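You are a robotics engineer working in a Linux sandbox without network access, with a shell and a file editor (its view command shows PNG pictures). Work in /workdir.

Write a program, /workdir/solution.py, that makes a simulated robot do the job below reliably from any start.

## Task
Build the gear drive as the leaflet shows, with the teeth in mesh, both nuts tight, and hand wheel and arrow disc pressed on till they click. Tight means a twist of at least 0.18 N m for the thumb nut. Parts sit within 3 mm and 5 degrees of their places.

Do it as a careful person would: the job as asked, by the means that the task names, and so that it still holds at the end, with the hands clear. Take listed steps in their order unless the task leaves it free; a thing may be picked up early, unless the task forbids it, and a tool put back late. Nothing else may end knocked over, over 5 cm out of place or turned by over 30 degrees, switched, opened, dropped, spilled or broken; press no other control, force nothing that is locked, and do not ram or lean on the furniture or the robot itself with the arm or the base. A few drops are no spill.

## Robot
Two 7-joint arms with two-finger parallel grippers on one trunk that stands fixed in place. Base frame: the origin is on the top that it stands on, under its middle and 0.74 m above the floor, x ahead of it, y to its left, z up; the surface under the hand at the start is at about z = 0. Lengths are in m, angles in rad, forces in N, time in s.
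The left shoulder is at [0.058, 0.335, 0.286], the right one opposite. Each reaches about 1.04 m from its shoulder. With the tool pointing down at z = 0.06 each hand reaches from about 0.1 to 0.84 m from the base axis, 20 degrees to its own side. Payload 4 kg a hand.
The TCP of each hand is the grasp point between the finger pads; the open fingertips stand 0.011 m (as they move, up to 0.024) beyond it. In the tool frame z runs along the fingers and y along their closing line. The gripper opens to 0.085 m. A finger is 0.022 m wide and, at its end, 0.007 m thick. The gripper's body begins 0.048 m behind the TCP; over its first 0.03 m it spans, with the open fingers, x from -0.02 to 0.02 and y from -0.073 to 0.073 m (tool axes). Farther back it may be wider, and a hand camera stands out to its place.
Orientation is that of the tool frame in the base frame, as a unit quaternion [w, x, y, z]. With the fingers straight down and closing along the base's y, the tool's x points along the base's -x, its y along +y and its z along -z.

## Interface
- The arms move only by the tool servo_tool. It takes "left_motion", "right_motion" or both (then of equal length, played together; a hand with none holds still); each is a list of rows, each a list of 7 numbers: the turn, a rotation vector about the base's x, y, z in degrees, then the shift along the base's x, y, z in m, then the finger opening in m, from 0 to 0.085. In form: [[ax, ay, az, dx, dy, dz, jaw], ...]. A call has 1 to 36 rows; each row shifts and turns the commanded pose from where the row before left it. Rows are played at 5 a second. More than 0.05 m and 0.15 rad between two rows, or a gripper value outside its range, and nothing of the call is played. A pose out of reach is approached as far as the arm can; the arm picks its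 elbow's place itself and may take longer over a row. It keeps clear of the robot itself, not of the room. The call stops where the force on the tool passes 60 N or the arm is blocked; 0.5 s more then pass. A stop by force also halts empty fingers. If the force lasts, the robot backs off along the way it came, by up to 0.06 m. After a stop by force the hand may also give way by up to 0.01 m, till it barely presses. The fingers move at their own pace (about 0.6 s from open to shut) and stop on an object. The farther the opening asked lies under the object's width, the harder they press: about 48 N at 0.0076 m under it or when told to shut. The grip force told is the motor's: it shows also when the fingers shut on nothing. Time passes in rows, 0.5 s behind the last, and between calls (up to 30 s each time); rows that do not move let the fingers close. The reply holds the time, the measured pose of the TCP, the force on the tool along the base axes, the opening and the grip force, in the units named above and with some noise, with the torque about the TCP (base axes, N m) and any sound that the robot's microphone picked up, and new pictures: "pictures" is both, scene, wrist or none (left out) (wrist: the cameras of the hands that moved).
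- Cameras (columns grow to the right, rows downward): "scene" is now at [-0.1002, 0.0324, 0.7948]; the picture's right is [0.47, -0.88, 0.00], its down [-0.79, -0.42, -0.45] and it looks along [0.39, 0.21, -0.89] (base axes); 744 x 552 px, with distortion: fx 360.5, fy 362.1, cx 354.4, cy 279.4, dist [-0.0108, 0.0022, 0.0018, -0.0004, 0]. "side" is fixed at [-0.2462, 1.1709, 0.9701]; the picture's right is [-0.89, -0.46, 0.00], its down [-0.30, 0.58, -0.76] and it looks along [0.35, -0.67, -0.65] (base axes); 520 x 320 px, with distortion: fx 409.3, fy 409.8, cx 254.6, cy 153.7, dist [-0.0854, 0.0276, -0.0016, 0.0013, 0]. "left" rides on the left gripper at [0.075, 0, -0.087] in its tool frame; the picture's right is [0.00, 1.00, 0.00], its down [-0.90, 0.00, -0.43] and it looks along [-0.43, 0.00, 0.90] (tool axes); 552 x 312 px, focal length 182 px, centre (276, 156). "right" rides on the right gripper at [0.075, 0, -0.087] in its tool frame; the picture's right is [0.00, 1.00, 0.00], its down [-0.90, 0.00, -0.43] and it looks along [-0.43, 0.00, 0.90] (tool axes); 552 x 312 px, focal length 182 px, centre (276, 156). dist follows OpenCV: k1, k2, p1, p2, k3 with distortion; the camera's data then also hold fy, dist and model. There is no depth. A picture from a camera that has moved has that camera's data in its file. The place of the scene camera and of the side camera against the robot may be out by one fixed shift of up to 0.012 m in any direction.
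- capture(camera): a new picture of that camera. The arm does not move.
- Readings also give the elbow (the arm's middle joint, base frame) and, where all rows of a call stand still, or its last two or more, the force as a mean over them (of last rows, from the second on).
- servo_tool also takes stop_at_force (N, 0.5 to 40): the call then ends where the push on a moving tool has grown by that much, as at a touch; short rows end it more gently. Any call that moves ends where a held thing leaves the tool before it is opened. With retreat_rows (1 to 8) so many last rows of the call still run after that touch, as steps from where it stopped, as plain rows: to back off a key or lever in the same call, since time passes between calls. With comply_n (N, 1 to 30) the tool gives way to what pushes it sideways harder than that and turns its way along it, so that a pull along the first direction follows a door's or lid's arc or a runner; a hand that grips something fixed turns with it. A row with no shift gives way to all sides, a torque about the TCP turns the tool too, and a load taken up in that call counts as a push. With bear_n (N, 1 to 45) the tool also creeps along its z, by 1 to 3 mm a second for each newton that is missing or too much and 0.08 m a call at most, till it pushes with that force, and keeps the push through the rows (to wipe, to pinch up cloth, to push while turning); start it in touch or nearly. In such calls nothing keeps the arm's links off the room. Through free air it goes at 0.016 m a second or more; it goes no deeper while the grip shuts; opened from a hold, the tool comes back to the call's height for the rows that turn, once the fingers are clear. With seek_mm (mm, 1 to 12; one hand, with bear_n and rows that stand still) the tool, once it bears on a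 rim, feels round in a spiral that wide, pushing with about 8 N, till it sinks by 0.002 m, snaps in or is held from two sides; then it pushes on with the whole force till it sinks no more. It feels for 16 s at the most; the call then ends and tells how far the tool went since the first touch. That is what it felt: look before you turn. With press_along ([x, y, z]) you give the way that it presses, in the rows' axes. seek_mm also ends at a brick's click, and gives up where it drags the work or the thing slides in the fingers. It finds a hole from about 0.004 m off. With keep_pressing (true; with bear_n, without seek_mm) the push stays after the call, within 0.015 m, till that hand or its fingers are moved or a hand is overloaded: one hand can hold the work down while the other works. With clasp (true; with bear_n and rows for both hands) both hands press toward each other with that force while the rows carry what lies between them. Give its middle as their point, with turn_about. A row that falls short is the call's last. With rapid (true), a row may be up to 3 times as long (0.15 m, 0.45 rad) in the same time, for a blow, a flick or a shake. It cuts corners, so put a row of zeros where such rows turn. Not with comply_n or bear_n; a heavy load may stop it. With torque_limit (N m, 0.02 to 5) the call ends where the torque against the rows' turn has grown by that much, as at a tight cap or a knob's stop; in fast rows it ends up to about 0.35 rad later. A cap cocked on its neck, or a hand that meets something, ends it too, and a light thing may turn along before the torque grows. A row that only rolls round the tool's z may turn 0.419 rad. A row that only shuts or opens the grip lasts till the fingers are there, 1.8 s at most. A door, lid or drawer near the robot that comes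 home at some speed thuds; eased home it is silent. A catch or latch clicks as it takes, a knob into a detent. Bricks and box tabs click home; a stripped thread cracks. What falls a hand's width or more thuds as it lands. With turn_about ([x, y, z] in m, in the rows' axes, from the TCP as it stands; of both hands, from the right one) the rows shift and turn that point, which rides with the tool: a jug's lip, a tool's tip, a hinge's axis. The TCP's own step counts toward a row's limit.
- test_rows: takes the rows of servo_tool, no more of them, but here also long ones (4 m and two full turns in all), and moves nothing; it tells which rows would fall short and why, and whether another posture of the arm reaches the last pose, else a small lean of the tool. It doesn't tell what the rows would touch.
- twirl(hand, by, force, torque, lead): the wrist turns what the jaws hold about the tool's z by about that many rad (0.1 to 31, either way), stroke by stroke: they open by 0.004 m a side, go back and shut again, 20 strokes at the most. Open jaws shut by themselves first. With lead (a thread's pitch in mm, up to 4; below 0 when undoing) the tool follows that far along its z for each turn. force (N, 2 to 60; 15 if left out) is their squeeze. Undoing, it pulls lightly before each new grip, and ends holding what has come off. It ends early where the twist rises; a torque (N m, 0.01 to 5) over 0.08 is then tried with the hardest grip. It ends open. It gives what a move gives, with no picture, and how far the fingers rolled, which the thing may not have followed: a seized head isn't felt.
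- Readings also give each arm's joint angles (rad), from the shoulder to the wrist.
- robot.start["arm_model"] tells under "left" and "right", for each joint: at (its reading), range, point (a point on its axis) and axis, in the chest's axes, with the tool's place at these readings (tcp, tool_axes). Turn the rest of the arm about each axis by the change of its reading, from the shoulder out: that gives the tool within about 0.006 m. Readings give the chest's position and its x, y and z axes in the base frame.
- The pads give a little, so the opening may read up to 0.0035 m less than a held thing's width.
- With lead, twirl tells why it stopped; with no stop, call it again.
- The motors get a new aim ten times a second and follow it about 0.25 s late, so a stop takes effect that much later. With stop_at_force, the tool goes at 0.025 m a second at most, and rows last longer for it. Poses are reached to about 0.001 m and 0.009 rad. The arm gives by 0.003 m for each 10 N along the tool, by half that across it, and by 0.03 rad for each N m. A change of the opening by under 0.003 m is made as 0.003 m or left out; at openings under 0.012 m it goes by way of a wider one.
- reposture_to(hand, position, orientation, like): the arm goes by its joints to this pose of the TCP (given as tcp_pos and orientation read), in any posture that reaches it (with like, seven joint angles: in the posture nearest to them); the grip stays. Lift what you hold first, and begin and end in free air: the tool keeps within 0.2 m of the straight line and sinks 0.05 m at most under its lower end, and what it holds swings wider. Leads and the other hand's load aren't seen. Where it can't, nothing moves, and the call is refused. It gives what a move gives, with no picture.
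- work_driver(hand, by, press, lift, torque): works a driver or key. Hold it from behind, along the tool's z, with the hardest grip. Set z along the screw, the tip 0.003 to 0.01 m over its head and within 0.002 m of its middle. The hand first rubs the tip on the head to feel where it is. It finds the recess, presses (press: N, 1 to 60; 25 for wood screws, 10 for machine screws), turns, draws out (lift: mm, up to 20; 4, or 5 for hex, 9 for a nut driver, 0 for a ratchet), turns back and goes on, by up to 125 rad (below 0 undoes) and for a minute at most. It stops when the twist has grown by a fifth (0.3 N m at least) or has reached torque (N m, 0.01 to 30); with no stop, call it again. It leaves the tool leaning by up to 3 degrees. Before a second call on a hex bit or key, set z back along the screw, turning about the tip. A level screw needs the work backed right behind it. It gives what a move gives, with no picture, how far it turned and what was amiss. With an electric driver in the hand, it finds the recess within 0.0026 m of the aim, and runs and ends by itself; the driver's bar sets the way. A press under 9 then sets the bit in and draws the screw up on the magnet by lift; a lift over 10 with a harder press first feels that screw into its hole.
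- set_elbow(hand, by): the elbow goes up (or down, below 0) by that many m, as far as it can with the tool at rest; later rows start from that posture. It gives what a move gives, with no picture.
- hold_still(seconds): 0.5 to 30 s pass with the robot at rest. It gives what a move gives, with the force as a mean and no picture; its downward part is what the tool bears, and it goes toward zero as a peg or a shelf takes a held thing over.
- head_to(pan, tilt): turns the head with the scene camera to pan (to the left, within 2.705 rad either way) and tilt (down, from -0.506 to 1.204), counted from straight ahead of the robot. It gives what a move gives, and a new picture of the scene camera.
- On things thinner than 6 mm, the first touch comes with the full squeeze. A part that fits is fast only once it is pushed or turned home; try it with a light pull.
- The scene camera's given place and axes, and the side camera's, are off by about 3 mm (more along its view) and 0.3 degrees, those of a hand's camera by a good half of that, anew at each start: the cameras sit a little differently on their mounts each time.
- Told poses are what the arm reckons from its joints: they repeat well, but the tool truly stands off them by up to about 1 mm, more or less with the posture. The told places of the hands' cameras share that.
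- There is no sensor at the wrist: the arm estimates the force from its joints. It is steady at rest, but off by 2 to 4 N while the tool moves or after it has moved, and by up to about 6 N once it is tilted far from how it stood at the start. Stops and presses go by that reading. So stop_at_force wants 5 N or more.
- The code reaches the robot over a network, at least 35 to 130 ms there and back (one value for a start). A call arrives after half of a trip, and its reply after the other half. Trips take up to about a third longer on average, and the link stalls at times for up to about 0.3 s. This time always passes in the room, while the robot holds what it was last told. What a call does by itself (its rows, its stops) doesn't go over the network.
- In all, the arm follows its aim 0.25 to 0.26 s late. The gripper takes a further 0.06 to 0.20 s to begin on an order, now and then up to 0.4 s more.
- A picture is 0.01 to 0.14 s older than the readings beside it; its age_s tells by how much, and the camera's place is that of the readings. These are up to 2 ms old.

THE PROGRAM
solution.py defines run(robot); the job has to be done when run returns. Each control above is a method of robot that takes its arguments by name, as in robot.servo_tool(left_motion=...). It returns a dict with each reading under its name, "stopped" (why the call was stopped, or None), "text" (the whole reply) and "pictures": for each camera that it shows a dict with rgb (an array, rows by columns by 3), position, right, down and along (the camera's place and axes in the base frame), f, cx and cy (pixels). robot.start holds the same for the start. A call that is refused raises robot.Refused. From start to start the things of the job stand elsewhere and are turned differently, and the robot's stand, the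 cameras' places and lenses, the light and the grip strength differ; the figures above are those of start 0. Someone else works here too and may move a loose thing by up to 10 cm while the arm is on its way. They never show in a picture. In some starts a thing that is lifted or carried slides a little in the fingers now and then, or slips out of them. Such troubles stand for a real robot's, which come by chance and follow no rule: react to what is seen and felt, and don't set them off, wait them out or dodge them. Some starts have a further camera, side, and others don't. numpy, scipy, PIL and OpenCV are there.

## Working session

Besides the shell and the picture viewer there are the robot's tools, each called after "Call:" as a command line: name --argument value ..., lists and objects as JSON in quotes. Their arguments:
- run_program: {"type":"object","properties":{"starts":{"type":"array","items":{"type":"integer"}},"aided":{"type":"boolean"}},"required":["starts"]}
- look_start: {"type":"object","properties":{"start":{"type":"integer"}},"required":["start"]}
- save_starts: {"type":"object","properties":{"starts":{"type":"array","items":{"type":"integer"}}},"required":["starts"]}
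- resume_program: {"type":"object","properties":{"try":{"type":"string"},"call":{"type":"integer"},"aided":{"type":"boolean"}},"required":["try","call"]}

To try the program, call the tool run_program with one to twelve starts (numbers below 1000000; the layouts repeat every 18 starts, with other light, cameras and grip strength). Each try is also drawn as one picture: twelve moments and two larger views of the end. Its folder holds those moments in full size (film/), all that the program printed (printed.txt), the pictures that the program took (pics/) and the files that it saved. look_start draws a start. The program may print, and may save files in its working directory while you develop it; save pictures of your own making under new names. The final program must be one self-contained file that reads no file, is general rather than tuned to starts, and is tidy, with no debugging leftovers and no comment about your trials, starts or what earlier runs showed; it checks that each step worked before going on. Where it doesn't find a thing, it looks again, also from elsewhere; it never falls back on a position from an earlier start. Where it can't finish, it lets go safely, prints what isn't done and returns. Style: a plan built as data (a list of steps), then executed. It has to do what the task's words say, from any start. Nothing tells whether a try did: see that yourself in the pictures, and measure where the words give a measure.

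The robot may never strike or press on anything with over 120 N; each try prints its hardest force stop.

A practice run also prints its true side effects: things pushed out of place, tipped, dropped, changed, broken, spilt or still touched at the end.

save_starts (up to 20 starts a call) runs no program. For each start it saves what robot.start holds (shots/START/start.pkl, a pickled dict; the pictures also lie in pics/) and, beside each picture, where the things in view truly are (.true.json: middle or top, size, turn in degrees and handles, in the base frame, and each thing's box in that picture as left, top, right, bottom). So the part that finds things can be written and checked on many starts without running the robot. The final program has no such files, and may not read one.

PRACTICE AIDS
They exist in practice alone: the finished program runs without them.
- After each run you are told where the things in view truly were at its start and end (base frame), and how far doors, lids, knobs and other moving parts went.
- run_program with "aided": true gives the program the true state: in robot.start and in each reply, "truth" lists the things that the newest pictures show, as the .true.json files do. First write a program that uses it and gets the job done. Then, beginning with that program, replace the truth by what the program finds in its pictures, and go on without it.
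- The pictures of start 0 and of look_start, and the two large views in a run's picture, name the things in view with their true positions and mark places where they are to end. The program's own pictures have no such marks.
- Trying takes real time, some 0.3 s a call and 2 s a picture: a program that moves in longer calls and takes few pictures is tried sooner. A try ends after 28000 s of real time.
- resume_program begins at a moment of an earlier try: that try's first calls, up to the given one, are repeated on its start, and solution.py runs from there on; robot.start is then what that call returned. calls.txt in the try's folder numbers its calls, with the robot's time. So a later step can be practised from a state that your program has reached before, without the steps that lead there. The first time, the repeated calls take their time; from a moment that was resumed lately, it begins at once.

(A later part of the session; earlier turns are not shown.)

Call:
run_program --starts '[324,325,326,328,330,331,332,333,336,337,340,341]' --aided true

```text
start 324: the program ran to its end; ended at 1903 s after 698 calls; force stops 0; side effects: none; picture: runs/039_start324/film.png
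truly, at the start (base frame, m): gear drive bed middle [0.303, 0.323, 0.031], turned -154.0 degrees; red pinion middle [0.415, 0.58, 0.03], turned -90.0 degrees; yellow double gear middle [0.33, 0.5, 0.015], turned -90.0 degrees; green double gear middle [0.325, 0.582, 0.015], turned -90.0 degrees; blue gear middle [0.415, 0.502, 0.02], turned -90.0 degrees; short spacer middle [0.154, 0.49, 0.005], turned 146.0 degrees; short spacer middle [0.138, 0.541, 0.005], turned 74.0 degrees; tall spacer middle [0.22, 0.602, 0.015], turned 107.0 degrees; bridge bar middle [0.345, -0.046, 0.016], turned 0.0 degrees; thumb nut middle [0.125, -0.029, 0.008], turned -85.0 degrees; thumb nut middle [0.116, 0.079, 0.008], turned -99.0 degrees; orange hand wheel middle [0.453, 0.075, 0.02], turned -157.0 degrees; black arrow disc middle [0.35, 0.022, 0.011], turned 0.0 degrees; fittings tray middle [0.345, 0.01, 0.007], turned -90.0 degrees; gear tray middle [0.33, 0.54, 0.006], turned -90.0 degrees; teal t-shirt middle [0.292, 0.838, 0.044], its own corners (two of the hem, then the upper outer ends) [[0.198, 0.83, 0.003], [0.302, 0.856, 0.002], [0.211, 0.709, 0.012], [0.223, 0.897, 0.001]], the middle of its top edge [0.402, 0.806, 0.005], 12% lying open
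truly, at the end (base frame, m): gear drive bed middle [0.303, 0.323, 0.031], turned -154.0 degrees; red pinion middle [0.358, 0.349, 0.037], turned -76.0 degrees; yellow double gear middle [0.321, 0.332, 0.022], turned -112.0 degrees; green double gear middle [0.285, 0.314, 0.031], turned -105.0 degrees; blue gear middle [0.25, 0.297, 0.047], turned -38.0 degrees; short spacer middle [0.321, 0.332, 0.036], turned 143.0 degrees; short spacer middle [0.285, 0.314, 0.017], turned -30.0 degrees; tall spacer middle [0.249, 0.297, 0.022], turned 115.0 degrees; bridge bar middle [0.289, 0.333, 0.043], turned 80.0 degrees; thumb nut middle [0.125, -0.029, 0.008], turned -85.0 degrees; thumb nut middle [0.116, 0.079, 0.008], turned -99.0 degrees; orange hand wheel middle [0.453, 0.079, 0.02], turned -156.0 degrees; black arrow disc middle [0.35, 0.025, 0.011], turned 0.0 degrees; teal t-shirt middle [0.292, 0.838, 0.044], its own corners (two of the hem, then the upper outer ends) [[0.198, 0.83, 0.003], [0.302, 0.856, 0.002], [0.211, 0.709, 0.012], [0.223, 0.897, 0.001]], the middle of its top edge [0.402, 0.806, 0.005], 12% lying open; gear tray middle [0.33, 0.54, 0.006], turned -90.0 degrees
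mount the bridge bar at +0 mm: practice drop
mount the bridge bar at +0 mm: practice drop
mount the bridge bar at +0 mm: the fingers did not close on the bridge bar
mount the bridge bar at +0 mm: the fingers met something beside the bridge bar
mount the bridge bar at +0 mm: the fingers did not close on the bridge bar
mount the bridge bar at +0 mm: the fingers did not close on the bridge bar
mount the bridge bar at +0 mm: the fingers did not close on the bridge bar
mount the bridge bar at +0 mm: the fingers met something beside the bridge bar
mount the bridge bar at +0 mm: practice drop
mount the bridge bar at +0 mm: practice drop
mount the bridge bar at +0 mm: the fingers did not close on the bridge bar
mount the bridge bar at +0 mm: the bridge bar is not where it was
mount the bridge bar at +0 mm: the bridge bar is not at its place
mount the bridge bar at +0 mm: the fingers met something beside the bridge bar
mount the bridge bar at +0 mm: the fingers met something beside the bridge bar
mount the bridge bar at +0 mm: the bridge bar stood on its edge
mount the bridge bar at +0 mm: the bridge bar stood on its edge
mount the bridge bar at +0 mm: the bridge bar stood on its edge
mount the bridge bar at +0 mm: the bridge bar stood on its edge
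mount the bridge bar at +0 mm: the bridge bar stood on its edge
False

start 325: the program ran to its end; ended at 691 s after 328 calls; force stops 0; side effects: none; picture: runs/039_start325/film.png
truly, at the start (base frame, m): gear drive bed middle [0.253, -0.028, 0.031], turned -91.0 degrees; red pinion middle [0.415, 0.28, 0.03], turned -90.0 degrees; yellow double gear middle [0.33, 0.2, 0.015], turned -90.0 degrees; green double gear middle [0.325, 0.282, 0.015], turned -90.0 degrees; blue gear middle [0.415, 0.202, 0.02], turned -90.0 degrees; short spacer middle [0.141, 0.163, 0.005], turned -114.0 degrees; short spacer middle [0.052, 0.199, 0.005], turned -53.0 degrees; tall spacer middle [0.159, 0.215, 0.01], turned 15.0 degrees; bridge bar middle [0.345, -0.346, 0.016], turned 0.0 degrees; thumb nut middle [0.136, -0.23, 0.008], turned 148.0 degrees; thumb nut middle [0.152, -0.319, 0.008], turned -85.0 degrees; orange hand wheel middle [0.449, -0.227, 0.02], turned -51.0 degrees; black arrow disc middle [0.345, -0.252, 0.011], turned 29.0 degrees; gear drive leaflet middle [0.6, -0.028, 0.133], turned -91.0 degrees; fittings tray middle [0.345, -0.29, 0.007], turned -90.0 degrees; gear tray middle [0.33, 0.24, 0.006], turned -90.0 degrees
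truly, at the end (base frame, m): gear drive bed middle [0.253, -0.028, 0.031], turned -91.0 degrees; red pinion middle [0.254, 0.032, 0.037], turned -1.0 degrees; yellow double gear middle [0.253, -0.008, 0.022], turned -92.0 degrees; green double gear middle [0.252, -0.048, 0.032], turned -91.0 degrees; blue gear middle [0.252, -0.088, 0.047], turned -145.0 degrees; short spacer middle [0.253, -0.048, 0.017], turned -24.0 degrees; short spacer middle [0.253, -0.008, 0.036], turned 55.0 degrees; tall spacer middle [0.252, -0.088, 0.022], turned 51.0 degrees; bridge bar middle [0.253, -0.028, 0.046], turned -91.0 degrees; thumb nut middle [0.136, -0.23, 0.008], turned 148.0 degrees; thumb nut middle [0.152, -0.319, 0.008], turned -85.0 degrees; orange hand wheel middle [0.449, -0.227, 0.02], turned -51.0 degrees; black arrow disc middle [0.345, -0.252, 0.011], turned 29.0 degrees; teal t-shirt middle [0.292, 0.538, 0.044], its own corners (two of the hem, then the upper outer ends) [[0.198, 0.53, 0.003], [0.302, 0.556, 0.002], [0.211, 0.409, 0.012], [0.223, 0.597, 0.001]], the middle of its top edge [0.402, 0.506, 0.005], 12% lying open
mount the bridge bar at +0 mm: practice drop
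mount the bridge bar at +0 mm: the right arm was stopped on its way (stopped in row 5 (right hand): the held thing left the tool; the commanded pose is now the measured one)
mount the bridge bar at +0 mm: practice drop
mount the bridge bar at +0 mm: practice drop
mount the bridge bar at +0 mm: the right arm was stopped on its way (stopped in row 7 (right hand): the held thing left the tool; the commanded pose is now the measured one)
True

start 326: the program ran to its end; ended at 722 s after 348 calls; force stops 0; side effects: none; picture: runs/039_start326/film.png
truly, at the start (base frame, m): gear drive bed middle [0.28, 0.299, 0.031], turned -2.0 degrees; red pinion middle [0.415, 0.58, 0.03], turned -90.0 degrees; yellow double gear middle [0.33, 0.5, 0.015], turned -90.0 degrees; green double gear middle [0.325, 0.582, 0.015], turned -90.0 degrees; blue gear middle [0.415, 0.502, 0.02], turned -90.0 degrees; short spacer middle [0.194, 0.482, 0.005], turned 177.0 degrees; short spacer middle [0.176, 0.552, 0.005], turned -79.0 degrees; tall spacer middle [0.081, 0.496, 0.01], turned -170.0 degrees; bridge bar middle [0.345, -0.046, 0.016], turned 0.0 degrees; thumb nut middle [0.109, 0.054, 0.008], turned 137.0 degrees; thumb nut middle [0.248, 0.091, 0.014], turned 163.0 degrees; orange hand wheel middle [0.437, 0.059, 0.02], turned -49.0 degrees; black arrow disc middle [0.333, 0.045, 0.011], turned -90.0 degrees; gear tray middle [0.33, 0.54, 0.006], turned -90.0 degrees; gear drive leaflet middle [0.602, 0.266, 0.133], turned -89.0 degrees; fittings tray middle [0.345, 0.01, 0.007], turned -90.0 degrees
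truly, at the end (base frame, m): gear drive bed middle [0.28, 0.299, 0.031], turned -2.0 degrees; red pinion middle [0.22, 0.301, 0.037], turned 167.0 degrees; yellow double gear middle [0.26, 0.3, 0.022], turned -157.0 degrees; green double gear middle [0.3, 0.299, 0.032], turned -143.0 degrees; blue gear middle [0.34, 0.298, 0.047], turned -60.0 degrees; short spacer middle [0.26, 0.3, 0.036], turned 175.0 degrees; short spacer middle [0.3, 0.299, 0.017], turned -63.0 degrees; tall spacer middle [0.34, 0.297, 0.022], turned 152.0 degrees; bridge bar middle [0.281, 0.299, 0.046], turned -1.0 degrees; thumb nut middle [0.109, 0.054, 0.008], turned 137.0 degrees; thumb nut middle [0.248, 0.091, 0.014], turned 163.0 degrees; orange hand wheel middle [0.437, 0.059, 0.02], turned -49.0 degrees; black arrow disc middle [0.333, 0.045, 0.011], turned -90.0 degrees; teal t-shirt middle [0.292, 0.838, 0.044], its own corners (two of the hem, then the upper outer ends) [[0.198, 0.83, 0.003], [0.302, 0.856, 0.002], [0.211, 0.709, 0.012], [0.223, 0.897, 0.001]], the middle of its top edge [0.402, 0.806, 0.005], 12% lying open; gear tray middle [0.33, 0.54, 0.006], turned -90.0 degrees
mount the bridge bar at +0 mm: practice drop
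mount the bridge bar at +0 mm: practice drop
mount the bridge bar at +0 mm: practice drop
mount the bridge bar at +0 mm: practice drop
mount the bridge bar at +0 mm: the bridge bar stood on its edge
True

start 328: the program ran to its end; ended at 1273 s after 513 calls; force stops 0; side effects: none; picture: runs/039_start328/film.png
truly, at the start (base frame, m): gear drive bed middle [0.284, 0.111, 0.031], turned -38.0 degrees; red pinion middle [0.415, 0.38, 0.03], turned -90.0 degrees; yellow double gear middle [0.33, 0.3, 0.015], turned -90.0 degrees; green double gear middle [0.325, 0.382, 0.015], turned -90.0 degrees; blue gear middle [0.415, 0.302, 0.02], turned -90.0 degrees; short spacer middle [0.195, 0.354, 0.005], turned 65.0 degrees; short spacer middle [0.245, 0.34, 0.01], turned -90.0 degrees; tall spacer middle [0.174, 0.271, 0.01], turned 36.0 degrees; bridge bar middle [0.345, -0.246, 0.016], turned 0.0 degrees; thumb nut middle [0.163, -0.119, 0.008], turned -116.0 degrees; thumb nut middle [0.223, -0.179, 0.013], turned 31.0 degrees; orange hand wheel middle [0.385, -0.156, 0.02], turned -46.0 degrees; black arrow disc middle [0.304, -0.189, 0.011], turned -169.0 degrees; gear drive leaflet middle [0.598, 0.075, 0.133], turned -90.0 degrees; gear tray middle [0.33, 0.34, 0.006], turned -90.0 degrees; teal t-shirt middle [0.292, 0.638, 0.044], its own corners (two of the hem, then the upper outer ends) [[0.198, 0.63, 0.003], [0.302, 0.656, 0.002], [0.211, 0.509, 0.012], [0.223, 0.697, 0.001]], the middle of its top edge [0.402, 0.606, 0.005], 12% lying open
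truly, at the end (base frame, m): gear drive bed middle [0.284, 0.111, 0.031], turned -38.0 degrees; red pinion middle [0.237, 0.148, 0.037], turned -176.0 degrees; yellow double gear middle [0.269, 0.123, 0.022], turned -81.0 degrees; green double gear middle [0.3, 0.099, 0.032], turned -67.0 degrees; blue gear middle [0.331, 0.074, 0.047], turned -93.0 degrees; short spacer middle [0.269, 0.124, 0.036], turned 27.0 degrees; short spacer middle [0.3, 0.099, 0.017], turned -92.0 degrees; tall spacer middle [0.332, 0.074, 0.022], turned 34.0 degrees; bridge bar middle [0.315, -0.073, 0.003], turned 3.0 degrees; thumb nut middle [0.163, -0.119, 0.008], turned -116.0 degrees; thumb nut middle [0.223, -0.18, 0.013], turned 31.0 degrees; orange hand wheel middle [0.385, -0.157, 0.02], turned -46.0 degrees; black arrow disc middle [0.304, -0.19, 0.011], turned -169.0 degrees; teal t-shirt middle [0.292, 0.638, 0.044], its own corners (two of the hem, then the upper outer ends) [[0.198, 0.63, 0.003], [0.302, 0.656, 0.002], [0.211, 0.509, 0.012], [0.223, 0.697, 0.001]], the middle of its top edge [0.402, 0.606, 0.005], 12% lying open
mount the bridge bar at +0 mm: practice drop
mount the bridge bar at +0 mm: practice drop
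mount the bridge bar at +0 mm: practice drop
mount the bridge bar at +0 mm: practice drop
mount the bridge bar at +0 mm: the bridge bar stood on its edge
mount the bridge bar at +0 mm: the bridge bar stood on its edge
mount the bridge bar at +0 mm: the fingers did not close on the bridge bar
mount the bridge bar at +0 mm: the fingers met something beside the bridge bar
mount the bridge bar at +0 mm: the fingers met something beside the bridge bar
mount the bridge bar at +0 mm: the fingers met something beside the bridge bar
mount the bridge bar at +0 mm: the fingers met something beside the bridge bar
mount the bridge bar at +0 mm: the fingers met something beside the bridge bar
mount the bridge bar at +0 mm: the fingers met something beside the bridge bar
mount the bridge bar at +0 mm: the fingers met something beside the bridge bar
mount the bridge bar at +0 mm: the fingers met something beside the bridge bar
mount the bridge bar at +0 mm: the fingers met something beside the bridge bar
mount the bridge bar at +0 mm: the fingers met something beside the bridge bar
mount the bridge bar at +0 mm: the fingers met something beside the bridge bar
mount the bridge bar at +0 mm: the fingers met something beside the bridge bar
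mount the bridge bar at +0 mm: the fingers met something beside the bridge bar
False

start 330: the program ran to its end; ended at 714 s after 365 calls; force stops 0; side effects: none; picture: runs/039_start330/film.png
truly, at the start (base frame, m): gear drive bed middle [0.365, 0.248, 0.031], turned 18.0 degrees; red pinion middle [0.633, 0.4, 0.03], turned -135.0 degrees; yellow double gear middle [0.516, 0.403, 0.015], turned -135.0 degrees; green double gear middle [0.571, 0.465, 0.015], turned -135.0 degrees; blue gear middle [0.578, 0.344, 0.02], turned -135.0 degrees; short spacer middle [0.425, 0.552, 0.005], turned -176.0 degrees; short spacer middle [0.368, 0.53, 0.005], turned 176.0 degrees; tall spacer middle [0.46, 0.501, 0.015], turned -163.0 degrees; bridge bar middle [0.138, 0.007, 0.016], turned -45.0 degrees; thumb nut middle [0.092, 0.256, 0.008], turned -35.0 degrees; thumb nut middle [0.14, 0.179, 0.013], turned 23.0 degrees; orange hand wheel middle [0.263, -0.007, 0.02], turned 50.0 degrees; black arrow disc middle [0.203, 0.051, 0.011], turned 9.0 degrees; gear tray middle [0.544, 0.431, 0.006], turned -135.0 degrees; gear drive leaflet middle [0.548, 0.047, 0.133], turned -136.0 degrees; teal t-shirt middle [0.728, 0.669, 0.044], its own corners (two of the hem, then the upper outer ends) [[0.656, 0.73, 0.003], [0.748, 0.675, 0.002], [0.58, 0.635, 0.012], [0.721, 0.76, 0.001]], the middle of its top edge [0.783, 0.569, 0.005], 12% lying open
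truly, at the end (base frame, m): gear drive bed middle [0.365, 0.248, 0.031], turned 18.0 degrees; red pinion middle [0.308, 0.228, 0.037], turned -131.0 degrees; yellow double gear middle [0.346, 0.241, 0.022], turned -144.0 degrees; green double gear middle [0.384, 0.254, 0.032], turned -172.0 degrees; blue gear middle [0.422, 0.266, 0.047], turned 151.0 degrees; short spacer middle [0.383, 0.254, 0.017], turned 94.0 degrees; short spacer middle [0.346, 0.241, 0.036], turned 176.0 degrees; tall spacer middle [0.421, 0.266, 0.022], turned -178.0 degrees; bridge bar middle [0.364, 0.247, 0.046], turned -162.0 degrees; thumb nut middle [0.092, 0.256, 0.008], turned -35.0 degrees; thumb nut middle [0.14, 0.179, 0.013], turned 23.0 degrees; orange hand wheel middle [0.264, -0.006, 0.02], turned 49.0 degrees; black arrow disc middle [0.203, 0.051, 0.011], turned 9.0 degrees
mount the green double gear at +20 mm: the green double gear has slid too far up the fingers
mount the blue gear at +60 mm: the blue gear has slid too far up the fingers
mount the bridge bar at +0 mm: practice drop
mount the bridge bar at +0 mm: practice drop
mount the bridge bar at +0 mm: the right arm was stopped on its way (stopped in row 5 (right hand): the held thing left the tool; the commanded pose is now the measured one)
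mount the bridge bar at +0 mm: practice drop
mount the bridge bar at +0 mm: practice drop
True

start 331: the program ran to its end; ended at 1410 s after 569 calls; force stops 0; side effects: none; picture: runs/039_start331/film.png
truly, at the start (base frame, m): gear drive bed middle [0.253, 0.032, 0.031], turned -174.0 degrees; red pinion middle [0.365, 0.28, 0.03], turned -90.0 degrees; yellow double gear middle [0.28, 0.2, 0.015], turned -90.0 degrees; green double gear middle [0.275, 0.282, 0.015], turned -90.0 degrees; blue gear middle [0.365, 0.202, 0.02], turned -90.0 degrees; short spacer middle [0.142, 0.276, 0.005], turned -31.0 degrees; short spacer middle [0.028, 0.203, 0.005], turned -151.0 degrees; tall spacer middle [0.181, 0.215, 0.015], turned 31.0 degrees; bridge bar middle [0.295, -0.346, 0.016], turned 0.0 degrees; thumb nut middle [0.055, -0.22, 0.008], turned 81.0 degrees; thumb nut middle [0.185, -0.261, 0.013], turned 94.0 degrees; orange hand wheel middle [0.39, -0.275, 0.02], turned 113.0 degrees; black arrow disc middle [0.301, -0.286, 0.011], turned -54.0 degrees; gear drive leaflet middle [0.529, 0.031, 0.133], turned -90.0 degrees; gear tray middle [0.28, 0.24, 0.006], turned -90.0 degrees; fittings tray middle [0.295, -0.29, 0.007], turned -90.0 degrees
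truly, at the end (base frame, m): gear drive bed middle [0.253, 0.032, 0.031], turned -174.0 degrees; red pinion middle [0.313, 0.039, 0.037], turned -82.0 degrees; yellow double gear middle [0.274, 0.035, 0.022], turned -31.0 degrees; green double gear middle [0.234, 0.03, 0.032], turned -7.0 degrees; blue gear middle [0.194, 0.026, 0.047], turned -130.0 degrees; short spacer middle [0.274, 0.035, 0.036], turned -25.0 degrees; short spacer middle [0.234, 0.03, 0.017], turned 126.0 degrees; tall spacer middle [0.194, 0.026, 0.022], turned 19.0 degrees; bridge bar middle [0.284, -0.234, 0.008], turned 1.0 degrees; thumb nut middle [0.055, -0.22, 0.008], turned 81.0 degrees; thumb nut middle [0.187, -0.288, 0.013], turned 100.0 degrees; orange hand wheel middle [0.39, -0.294, 0.02], turned 114.0 degrees; black arrow disc middle [0.303, -0.31, 0.011], turned -52.0 degrees; teal t-shirt middle [0.242, 0.538, 0.044], its own corners (two of the hem, then the upper outer ends) [[0.148, 0.53, 0.003], [0.252, 0.556, 0.002], [0.161, 0.409, 0.012], [0.173, 0.597, 0.001]], the middle of its top edge [0.352, 0.506, 0.005], 12% lying open
mount the blue gear at +60 mm: the blue gear has slid too far up the fingers
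mount the bridge bar at +0 mm: practice drop
mount the bridge bar at +0 mm: practice drop
mount the bridge bar at +0 mm: the right arm was stopped on its way (stopped in row 5 (right hand): the held thing left the tool; the commanded pose is now the measured one)
mount the bridge bar at +0 mm: practice drop
mount the bridge bar at +0 mm: practice drop
mount the bridge bar at +0 mm: the fingers did not close on the bridge bar
mount the bridge bar at +0 mm: the fingers did not close on the bridge bar
mount the bridge bar at +0 mm: the fingers did not close on the bridge bar
mount the bridge bar at +0 mm: the fingers did not close on the bridge bar
mount the bridge bar at +0 mm: the fingers did not close on the bridge bar
mount the bridge bar at +0 mm: the fingers did not close on the bridge bar
mount the bridge bar at +0 mm: the fingers did not close on the bridge bar
mount the bridge bar at +0 mm: the fingers did not close on the bridge bar
mount the bridge bar at +0 mm: the fingers did not close on the bridge bar
mount the bridge bar at +0 mm: the fingers did not close on the bridge bar
mount the bridge bar at +0 mm: the fingers did not close on the bridge bar
mount the bridge bar at +0 mm: the fingers did not close on the bridge bar
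mount the bridge bar at +0 mm: the fingers did not close on the bridge bar
mount the bridge bar at +0 mm: the fingers did not close on the bridge bar
mount the bridge bar at +0 mm: the fingers did not close on the bridge bar
False

start 332: the program ran to its end; ended at 532 s after 280 calls; force stops 0; side effects: none; picture: runs/039_start332/film.png
truly, at the start (base frame, m): gear drive bed middle [0.385, 0.304, 0.031], turned -32.0 degrees; red pinion middle [0.633, 0.4, 0.03], turned -135.0 degrees; yellow double gear middle [0.516, 0.403, 0.015], turned -135.0 degrees; green double gear middle [0.571, 0.465, 0.015], turned -135.0 degrees; blue gear middle [0.578, 0.344, 0.02], turned -135.0 degrees; short spacer middle [0.433, 0.456, 0.01], turned 178.0 degrees; short spacer middle [0.416, 0.624, 0.005], turned -91.0 degrees; tall spacer middle [0.384, 0.498, 0.01], turned -146.0 degrees; bridge bar middle [0.134, 0.021, 0.016], turned -44.0 degrees; thumb nut middle [0.12, 0.108, 0.013], turned 31.0 degrees; thumb nut middle [0.09, 0.149, 0.013], turned 127.0 degrees; orange hand wheel middle [0.223, 0.018, 0.02], turned -148.0 degrees; black arrow disc middle [0.202, 0.112, 0.011], turned 92.0 degrees; gear drive leaflet middle [0.498, 0.002, 0.133], turned -136.0 degrees; gear tray middle [0.544, 0.431, 0.006], turned -135.0 degrees; fittings tray middle [0.173, 0.061, 0.007], turned -134.0 degrees
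truly, at the end (base frame, m): gear drive bed middle [0.385, 0.304, 0.031], turned -32.0 degrees; red pinion middle [0.334, 0.336, 0.037], turned -134.0 degrees; yellow double gear middle [0.368, 0.314, 0.022], turned -172.0 degrees; green double gear middle [0.402, 0.294, 0.032], turned 162.0 degrees; blue gear middle [0.436, 0.272, 0.047], turned -78.0 degrees; short spacer middle [0.402, 0.293, 0.017], turned 146.0 degrees; short spacer middle [0.368, 0.314, 0.036], turned -87.0 degrees; tall spacer middle [0.436, 0.272, 0.022], turned -142.0 degrees; bridge bar middle [0.385, 0.303, 0.046], turned -32.0 degrees; thumb nut middle [0.12, 0.108, 0.013], turned 31.0 degrees; thumb nut middle [0.09, 0.149, 0.013], turned 127.0 degrees; orange hand wheel middle [0.223, 0.018, 0.02], turned -149.0 degrees; black arrow disc middle [0.202, 0.112, 0.011], turned 91.0 degrees
mount the bridge bar at +0 mm: practice drop
mount the bridge bar at +0 mm: practice drop
mount the bridge bar at +0 mm: practice drop
mount the bridge bar at +0 mm: practice drop
mount the bridge bar at +0 mm: the bridge bar stood on its edge
True

start 333: the program ran to its end; ended at 691 s after 307 calls; force stops 0; side effects: none; picture: runs/039_start333/film.png
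truly, at the start (base frame, m): gear drive bed middle [0.196, 0.069, 0.031], turned 171.0 degrees; red pinion middle [0.365, 0.33, 0.03], turned -90.0 degrees; yellow double gear middle [0.28, 0.25, 0.015], turned -90.0 degrees; green double gear middle [0.275, 0.332, 0.015], turned -90.0 degrees; blue gear middle [0.365, 0.252, 0.02], turned -90.0 degrees; short spacer middle [0.18, 0.262, 0.01], turned -74.0 degrees; short spacer middle [0.01, 0.252, 0.005], turned -113.0 degrees; tall spacer middle [0.112, 0.213, 0.01], turned -132.0 degrees; bridge bar middle [0.295, -0.296, 0.016], turned 0.0 degrees; thumb nut middle [0.045, -0.18, 0.008], turned 156.0 degrees; thumb nut middle [0.176, -0.253, 0.013], turned -70.0 degrees; orange hand wheel middle [0.385, -0.219, 0.02], turned 31.0 degrees; black arrow disc middle [0.283, -0.205, 0.011], turned -90.0 degrees; gear drive leaflet middle [0.553, 0.029, 0.133], turned -89.0 degrees; gear tray middle [0.28, 0.29, 0.006], turned -90.0 degrees; teal t-shirt middle [0.242, 0.588, 0.044], its own corners (two of the hem, then the upper outer ends) [[0.148, 0.58, 0.003], [0.252, 0.606, 0.002], [0.161, 0.459, 0.012], [0.173, 0.647, 0.001]], the middle of its top edge [0.352, 0.556, 0.005], 12% lying open
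truly, at the end (base frame, m): gear drive bed middle [0.196, 0.069, 0.031], turned 171.0 degrees; red pinion middle [0.255, 0.06, 0.037], turned -9.0 degrees; yellow double gear middle [0.215, 0.066, 0.022], turned -26.0 degrees; green double gear middle [0.176, 0.073, 0.032], turned -34.0 degrees; blue gear middle [0.137, 0.079, 0.047], turned -65.0 degrees; tall spacer middle [0.136, 0.079, 0.022], turned -123.0 degrees; bridge bar middle [0.197, 0.069, 0.046], turned -9.0 degrees; thumb nut middle [0.045, -0.18, 0.008], turned 156.0 degrees; thumb nut middle [0.176, -0.253, 0.013], turned -70.0 degrees; orange hand wheel middle [0.385, -0.219, 0.02], turned 31.0 degrees; black arrow disc middle [0.283, -0.205, 0.011], turned -90.0 degrees; teal t-shirt middle [0.242, 0.588, 0.044], its own corners (two of the hem, then the upper outer ends) [[0.148, 0.58, 0.003], [0.252, 0.606, 0.002], [0.161, 0.459, 0.012], [0.173, 0.647, 0.001]], the middle of its top edge [0.352, 0.556, 0.005], 12% lying open
mount the bridge bar at +0 mm: practice drop
mount the bridge bar at +0 mm: practice drop
mount the bridge bar at +0 mm: practice drop
mount the bridge bar at +0 mm: practice drop
True

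start 336: the program ran to its end; ended at 1304 s after 521 calls; force stops 0; side effects: none; picture: runs/039_start336/film.png
truly, at the start (base frame, m): gear drive bed middle [0.306, -0.159, 0.031], turned 7.0 degrees; red pinion middle [0.415, 0.23, 0.03], turned -90.0 degrees; yellow double gear middle [0.33, 0.15, 0.015], turned -90.0 degrees; green double gear middle [0.325, 0.232, 0.015], turned -90.0 degrees; blue gear middle [0.415, 0.152, 0.02], turned -90.0 degrees; short spacer middle [0.155, 0.124, 0.005], turned -162.0 degrees; short spacer middle [0.125, 0.222, 0.005], turned 139.0 degrees; tall spacer middle [0.081, 0.167, 0.01], turned -28.0 degrees; bridge bar middle [0.345, -0.396, 0.016], turned 0.0 degrees; thumb nut middle [0.113, -0.252, 0.008], turned 138.0 degrees; thumb nut middle [0.24, -0.293, 0.013], turned 101.0 degrees; orange hand wheel middle [0.408, -0.329, 0.02], turned 49.0 degrees; black arrow disc middle [0.324, -0.271, 0.011], turned 138.0 degrees; gear drive leaflet middle [0.599, -0.051, 0.133], turned -91.0 degrees; fittings tray middle [0.345, -0.34, 0.007], turned -90.0 degrees; gear tray middle [0.33, 0.19, 0.006], turned -90.0 degrees
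truly, at the end (base frame, m): gear drive bed middle [0.306, -0.157, 0.031], turned 7.0 degrees; red pinion middle [0.247, -0.164, 0.037], turned -156.0 degrees; yellow double gear middle [0.286, -0.16, 0.022], turned -22.0 degrees; green double gear middle [0.326, -0.155, 0.032], turned -30.0 degrees; blue gear middle [0.365, -0.15, 0.047], turned -43.0 degrees; short spacer middle [0.326, -0.154, 0.017], turned 115.0 degrees; short spacer middle [0.286, -0.16, 0.036], turned -88.0 degrees; tall spacer middle [0.366, -0.15, 0.022], turned -21.0 degrees; bridge bar middle [0.33, -0.223, 0.003], turned 2.0 degrees; thumb nut middle [0.113, -0.252, 0.008], turned 138.0 degrees; thumb nut middle [0.241, -0.288, 0.013], turned 103.0 degrees; orange hand wheel middle [0.411, -0.317, 0.02], turned 51.0 degrees; black arrow disc middle [0.323, -0.279, 0.011], turned 139.0 degrees; teal t-shirt middle [0.292, 0.488, 0.044], its own corners (two of the hem, then the upper outer ends) [[0.198, 0.48, 0.003], [0.302, 0.506, 0.002], [0.211, 0.359, 0.012], [0.223, 0.547, 0.001]], the middle of its top edge [0.402, 0.456, 0.005], 12% lying open
mount the bridge bar at +0 mm: practice drop
mount the bridge bar at +0 mm: the fingers met something beside the bridge bar
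mount the bridge bar at +0 mm: the fingers did not close on the bridge bar
mount the bridge bar at +0 mm: the fingers met something beside the bridge bar
mount the bridge bar at +0 mm: the fingers met something beside the bridge bar
mount the bridge bar at +0 mm: the fingers met something beside the bridge bar
mount the bridge bar at +0 mm: the fingers met something beside the bridge bar
mount the bridge bar at +0 mm: the fingers did not close on the bridge bar
mount the bridge bar at +0 mm: the fingers met something beside the bridge bar
mount the bridge bar at +0 mm: the fingers met something beside the bridge bar
mount the bridge bar at +0 mm: the fingers met something beside the bridge bar
mount the bridge bar at +0 mm: the fingers met something beside the bridge bar
mount the bridge bar at +0 mm: the fingers met something beside the bridge bar
mount the bridge bar at +0 mm: the fingers met something beside the bridge bar
mount the bridge bar at +0 mm: the fingers met something beside the bridge bar
mount the bridge bar at +0 mm: the fingers met something beside the bridge bar
mount the bridge bar at +0 mm: the fingers met something beside the bridge bar
mount the bridge bar at +0 mm: the fingers met something beside the bridge bar
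mount the bridge bar at +0 mm: the fingers met something beside the bridge bar
mount the bridge bar at +0 mm: the fingers met something beside the bridge bar
False

start 337: the program ran to its end; ended at 1422 s after 561 calls; force stops 1, the hardest at 60 N; side effects: none; picture: runs/039_start337/film.png
truly, at the start (base frame, m): gear drive bed middle [0.303, -0.161, 0.031], turned -13.0 degrees; red pinion middle [0.415, 0.18, 0.03], turned -90.0 degrees; yellow double gear middle [0.33, 0.1, 0.015], turned -90.0 degrees; green double gear middle [0.325, 0.182, 0.015], turned -90.0 degrees; blue gear middle [0.415, 0.102, 0.02], turned -90.0 degrees; short spacer middle [0.173, 0.177, 0.005], turned -66.0 degrees; short spacer middle [0.235, 0.235, 0.005], turned -11.0 degrees; tall spacer middle [0.111, 0.19, 0.01], turned -175.0 degrees; bridge bar middle [0.332, -0.431, 0.016], turned 1.0 degrees; thumb nut middle [0.21, -0.334, 0.013], turned -159.0 degrees; thumb nut middle [0.148, -0.392, 0.008], turned 68.0 degrees; orange hand wheel middle [0.407, -0.369, 0.02], turned -137.0 degrees; black arrow disc middle [0.329, -0.36, 0.011], turned -147.0 degrees; gear drive leaflet middle [0.588, -0.124, 0.133], turned -89.0 degrees; fittings tray middle [0.331, -0.375, 0.007], turned -89.0 degrees; gear tray middle [0.33, 0.14, 0.006], turned -90.0 degrees
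truly, at the end (base frame, m): gear drive bed middle [0.303, -0.161, 0.031], turned -13.0 degrees; red pinion middle [0.244, -0.147, 0.037], turned -84.0 degrees; yellow double gear middle [0.283, -0.156, 0.022], turned -42.0 degrees; green double gear middle [0.323, -0.165, 0.032], turned -32.0 degrees; blue gear middle [0.362, -0.174, 0.047], turned -74.0 degrees; short spacer middle [0.323, -0.165, 0.017], turned -133.0 degrees; short spacer middle [0.284, -0.156, 0.036], turned 67.0 degrees; tall spacer middle [0.362, -0.174, 0.022], turned -169.0 degrees; bridge bar middle [0.258, 0.031, 0.003], turned 0.0 degrees; thumb nut middle [0.21, -0.334, 0.013], turned -159.0 degrees; thumb nut middle [0.148, -0.392, 0.008], turned 68.0 degrees; orange hand wheel middle [0.407, -0.368, 0.02], turned -139.0 degrees; black arrow disc middle [0.329, -0.36, 0.011], turned -147.0 degrees; teal t-shirt middle [0.292, 0.438, 0.044], its own corners (two of the hem, then the upper outer ends) [[0.198, 0.43, 0.003], [0.302, 0.456, 0.002], [0.211, 0.309, 0.012], [0.223, 0.497, 0.001]], the middle of its top edge [0.402, 0.406, 0.005], 12% lying open
mount the bridge bar at +0 mm: practice drop
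mount the bridge bar at +0 mm: practice drop
mount the bridge bar at +0 mm: the right arm was stopped on its way (stopped in row 4 (right hand): the held thing left the tool; the commanded pose is now the measured one)
mount the bridge bar at +0 mm: the bridge bar is not where it was
mount the bridge bar at +0 mm: the bridge bar stood on its edge
mount the bridge bar at +0 mm: the bridge bar stood on its edge
mount the bridge bar at +0 mm: the bridge bar stood on its edge
mount the bridge bar at +0 mm: the bridge bar stood on its edge
mount the bridge bar at +0 mm: the fingers met something beside the bridge bar
mount the bridge bar at +0 mm: the fingers met something beside the bridge bar
mount the bridge bar at +0 mm: the fingers met something beside the bridge bar
mount the bridge bar at +0 mm: the fingers met something beside the bridge bar
mount the bridge bar at +0 mm: the fingers met something beside the bridge bar
mount the bridge bar at +0 mm: the fingers met something beside the bridge bar
mount the bridge bar at +0 mm: the fingers met something beside the bridge bar
mount the bridge bar at +0 mm: the fingers met something beside the bridge bar
mount the bridge bar at +0 mm: the fingers met something beside the bridge bar
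mount the bridge bar at +0 mm: the fingers did not close on the bridge bar
mount the bridge bar at +0 mm: the fingers met something beside the bridge bar
mount the bridge bar at +0 mm: the fingers met something beside the bridge bar
False

start 340: the program ran to its end; ended at 1514 s after 585 calls; force stops 0; side effects: none; picture: runs/039_start340/film.png
truly, at the start (base frame, m): gear drive bed middle [0.317, 0.247, 0.031], turned -61.0 degrees; red pinion middle [0.633, 0.4, 0.03], turned -135.0 degrees; yellow double gear middle [0.516, 0.403, 0.015], turned -135.0 degrees; green double gear middle [0.571, 0.465, 0.015], turned -135.0 degrees; blue gear middle [0.578, 0.344, 0.02], turned -135.0 degrees; short spacer middle [0.496, 0.541, 0.01], turned -35.0 degrees; short spacer middle [0.336, 0.538, 0.005], turned -140.0 degrees; tall spacer middle [0.348, 0.619, 0.01], turned -176.0 degrees; bridge bar middle [0.141, 0.006, 0.016], turned -45.0 degrees; thumb nut middle [0.06, 0.192, 0.008], turned 125.0 degrees; thumb nut middle [0.158, 0.164, 0.013], turned 18.0 degrees; orange hand wheel middle [0.262, 0.014, 0.02], turned -135.0 degrees; black arrow disc middle [0.171, 0.085, 0.011], turned -50.0 degrees; gear drive leaflet middle [0.548, 0.06, 0.133], turned -135.0 degrees; fittings tray middle [0.18, 0.046, 0.007], turned -135.0 degrees; gear tray middle [0.544, 0.431, 0.006], turned -135.0 degrees
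truly, at the end (base frame, m): 
mount the bridge bar at +0 mm: practice drop
mount the bridge bar at +0 mm: practice drop
mount the bridge bar at +0 mm: the right arm fell short of its aim
mount the bridge bar at +0 mm: the bridge bar is not at its place
mount the bridge bar at +0 mm: practice drop
mount the bridge bar at +0 mm: the fingers met something beside the bridge bar
mount the bridge bar at +0 mm: the fingers met something beside the bridge bar
mount the bridge bar at +0 mm: the fingers met something beside the bridge bar
mount the bridge bar at +0 mm: the fingers met something beside the bridge bar
mount the bridge bar at +0 mm: the fingers met something beside the bridge bar
mount the bridge bar at +0 mm: the fingers met something beside the bridge bar
mount the bridge bar at +0 mm: the fingers met something beside the bridge bar
mount the bridge bar at +0 mm: the fingers met something beside the bridge bar
mount the bridge bar at +0 mm: the fingers met something beside the bridge bar
mount the bridge bar at +0 mm: the fingers met something beside the bridge bar
mount the bridge bar at +0 mm: the fingers met something beside the bridge bar
mount the bridge bar at +0 mm: the fingers met something beside the bridge bar
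mount the bridge bar at +0 mm: the fingers met something beside the bridge bar
mount the bridge bar at +0 mm: the fingers met something beside the bridge bar
mount the bridge bar at +0 mm: the fingers met something beside the bridge bar
False

start 341: the program ran to its end; ended at 1035 s after 463 calls; force stops 0; side effects: none; picture: runs/039_start341/film.png
truly, at the start (base frame, m): gear drive bed middle [0.296, -0.16, 0.031], turned 161.0 degrees; red pinion middle [0.415, 0.18, 0.03], turned -90.0 degrees; yellow double gear middle [0.33, 0.1, 0.015], turned -90.0 degrees; green double gear middle [0.325, 0.182, 0.015], turned -90.0 degrees; blue gear middle [0.415, 0.102, 0.02], turned -90.0 degrees; short spacer middle [0.231, 0.236, 0.005], turned 159.0 degrees; short spacer middle [0.136, 0.136, 0.005], turned 88.0 degrees; tall spacer middle [0.099, 0.106, 0.01], turned 143.0 degrees; bridge bar middle [0.345, -0.446, 0.016], turned 0.0 degrees; thumb nut middle [0.152, -0.31, 0.008], turned 146.0 degrees; thumb nut middle [0.127, -0.392, 0.008], turned 146.0 degrees; orange hand wheel middle [0.457, -0.376, 0.02], turned -146.0 degrees; black arrow disc middle [0.322, -0.344, 0.011], turned 77.0 degrees; gear drive leaflet middle [0.595, -0.12, 0.133], turned -90.0 degrees; fittings tray middle [0.345, -0.39, 0.007], turned -90.0 degrees; gear tray middle [0.33, 0.14, 0.006], turned -90.0 degrees
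truly, at the end (base frame, m): gear drive bed middle [0.296, -0.16, 0.031], turned 160.0 degrees; red pinion middle [0.353, -0.18, 0.037], turned -91.0 degrees; yellow double gear middle [0.315, -0.166, 0.022], turned -49.0 degrees; green double gear middle [0.277, -0.153, 0.032], turned -38.0 degrees; blue gear middle [0.239, -0.139, 0.047], turned -81.0 degrees; short spacer middle [0.314, -0.166, 0.036], turned -130.0 degrees; short spacer middle [0.277, -0.153, 0.017], turned 70.0 degrees; tall spacer middle [0.239, -0.14, 0.022], turned -165.0 degrees; bridge bar middle [0.296, -0.159, 0.046], turned -19.0 degrees; thumb nut middle [0.152, -0.31, 0.008], turned 146.0 degrees; thumb nut middle [0.127, -0.392, 0.008], turned 146.0 degrees; orange hand wheel middle [0.457, -0.375, 0.02], turned -147.0 degrees; black arrow disc middle [0.323, -0.341, 0.011], turned 78.0 degrees; teal t-shirt middle [0.292, 0.438, 0.044], its own corners (two of the hem, then the upper outer ends) [[0.198, 0.43, 0.003], [0.302, 0.456, 0.002], [0.211, 0.309, 0.012], [0.223, 0.497, 0.001]], the middle of its top edge [0.402, 0.406, 0.005], 12% lying open; fittings tray middle [0.345, -0.39, 0.007], turned -90.0 degrees
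mount the short spacer at +20 mm: the right arm was stopped on its way (stopped in row 11 (right hand): the held thing left the tool; the commanded pose is now the measured one)
mount the short spacer at +20 mm: the short spacer is not at its place
mount the bridge bar at +0 mm: practice drop
mount the bridge bar at +0 mm: the fingers did not close on the bridge bar
mount the bridge bar at +0 mm: practice drop
mount the bridge bar at +0 mm: the fingers did not close on the bridge bar
mount the bridge bar at +0 mm: the fingers did not close on the bridge bar
mount the bridge bar at +0 mm: the fingers did not close on the bridge bar
mount the bridge bar at +0 mm: the fingers did not close on the bridge bar
mount the bridge bar at +0 mm: the fingers did not close on the bridge bar
mount the bridge bar at +0 mm: practice drop
mount the bridge bar at +0 mm: practice drop
True
```

```bash
cd /workdir && ls && ls dev dev/src && ls runs | tail -30 && wc -l dev/src/* dev/final_034.py
```

```text
dev
log.txt
pics
runs
shots
solution.py
start0
tab.py
tmp
dev:
base.py
build.py
drop.py
dropbar.py
ed.py
final_034.py
fing.py
first.py
instr.py
layouts.pkl
mont.py
resume.py
rv.py
show.py
sm.sh
src
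src_028
src_034
synth.py
tip.py
tr.py
track.py
u.py

dev/src:
10_head.py
20_plan.py
30_vision.py
35_arm.py
40_job.py
035_start1032
035_start1033
035_start1034
035_start1035
036_start1030
037_start500004
037_start500005
037_start500006
037_start500007
037_start500014
037_start500015
037_start500016
037_start500017
037_start500018
037_start500019
037_start500020
037_start500021
038_start500004
039_start324
039_start325
039_start326
039_start328
039_start330
039_start331
039_start332
039_start333
039_start336
039_start337
039_start340
039_start341
   252 dev/src/10_head.py
    49 dev/src/20_plan.py
   378 dev/src/30_vision.py
   324 dev/src/35_arm.py
   713 dev/src/40_job.py
  1673 dev/final_034.py
  3389 total
```

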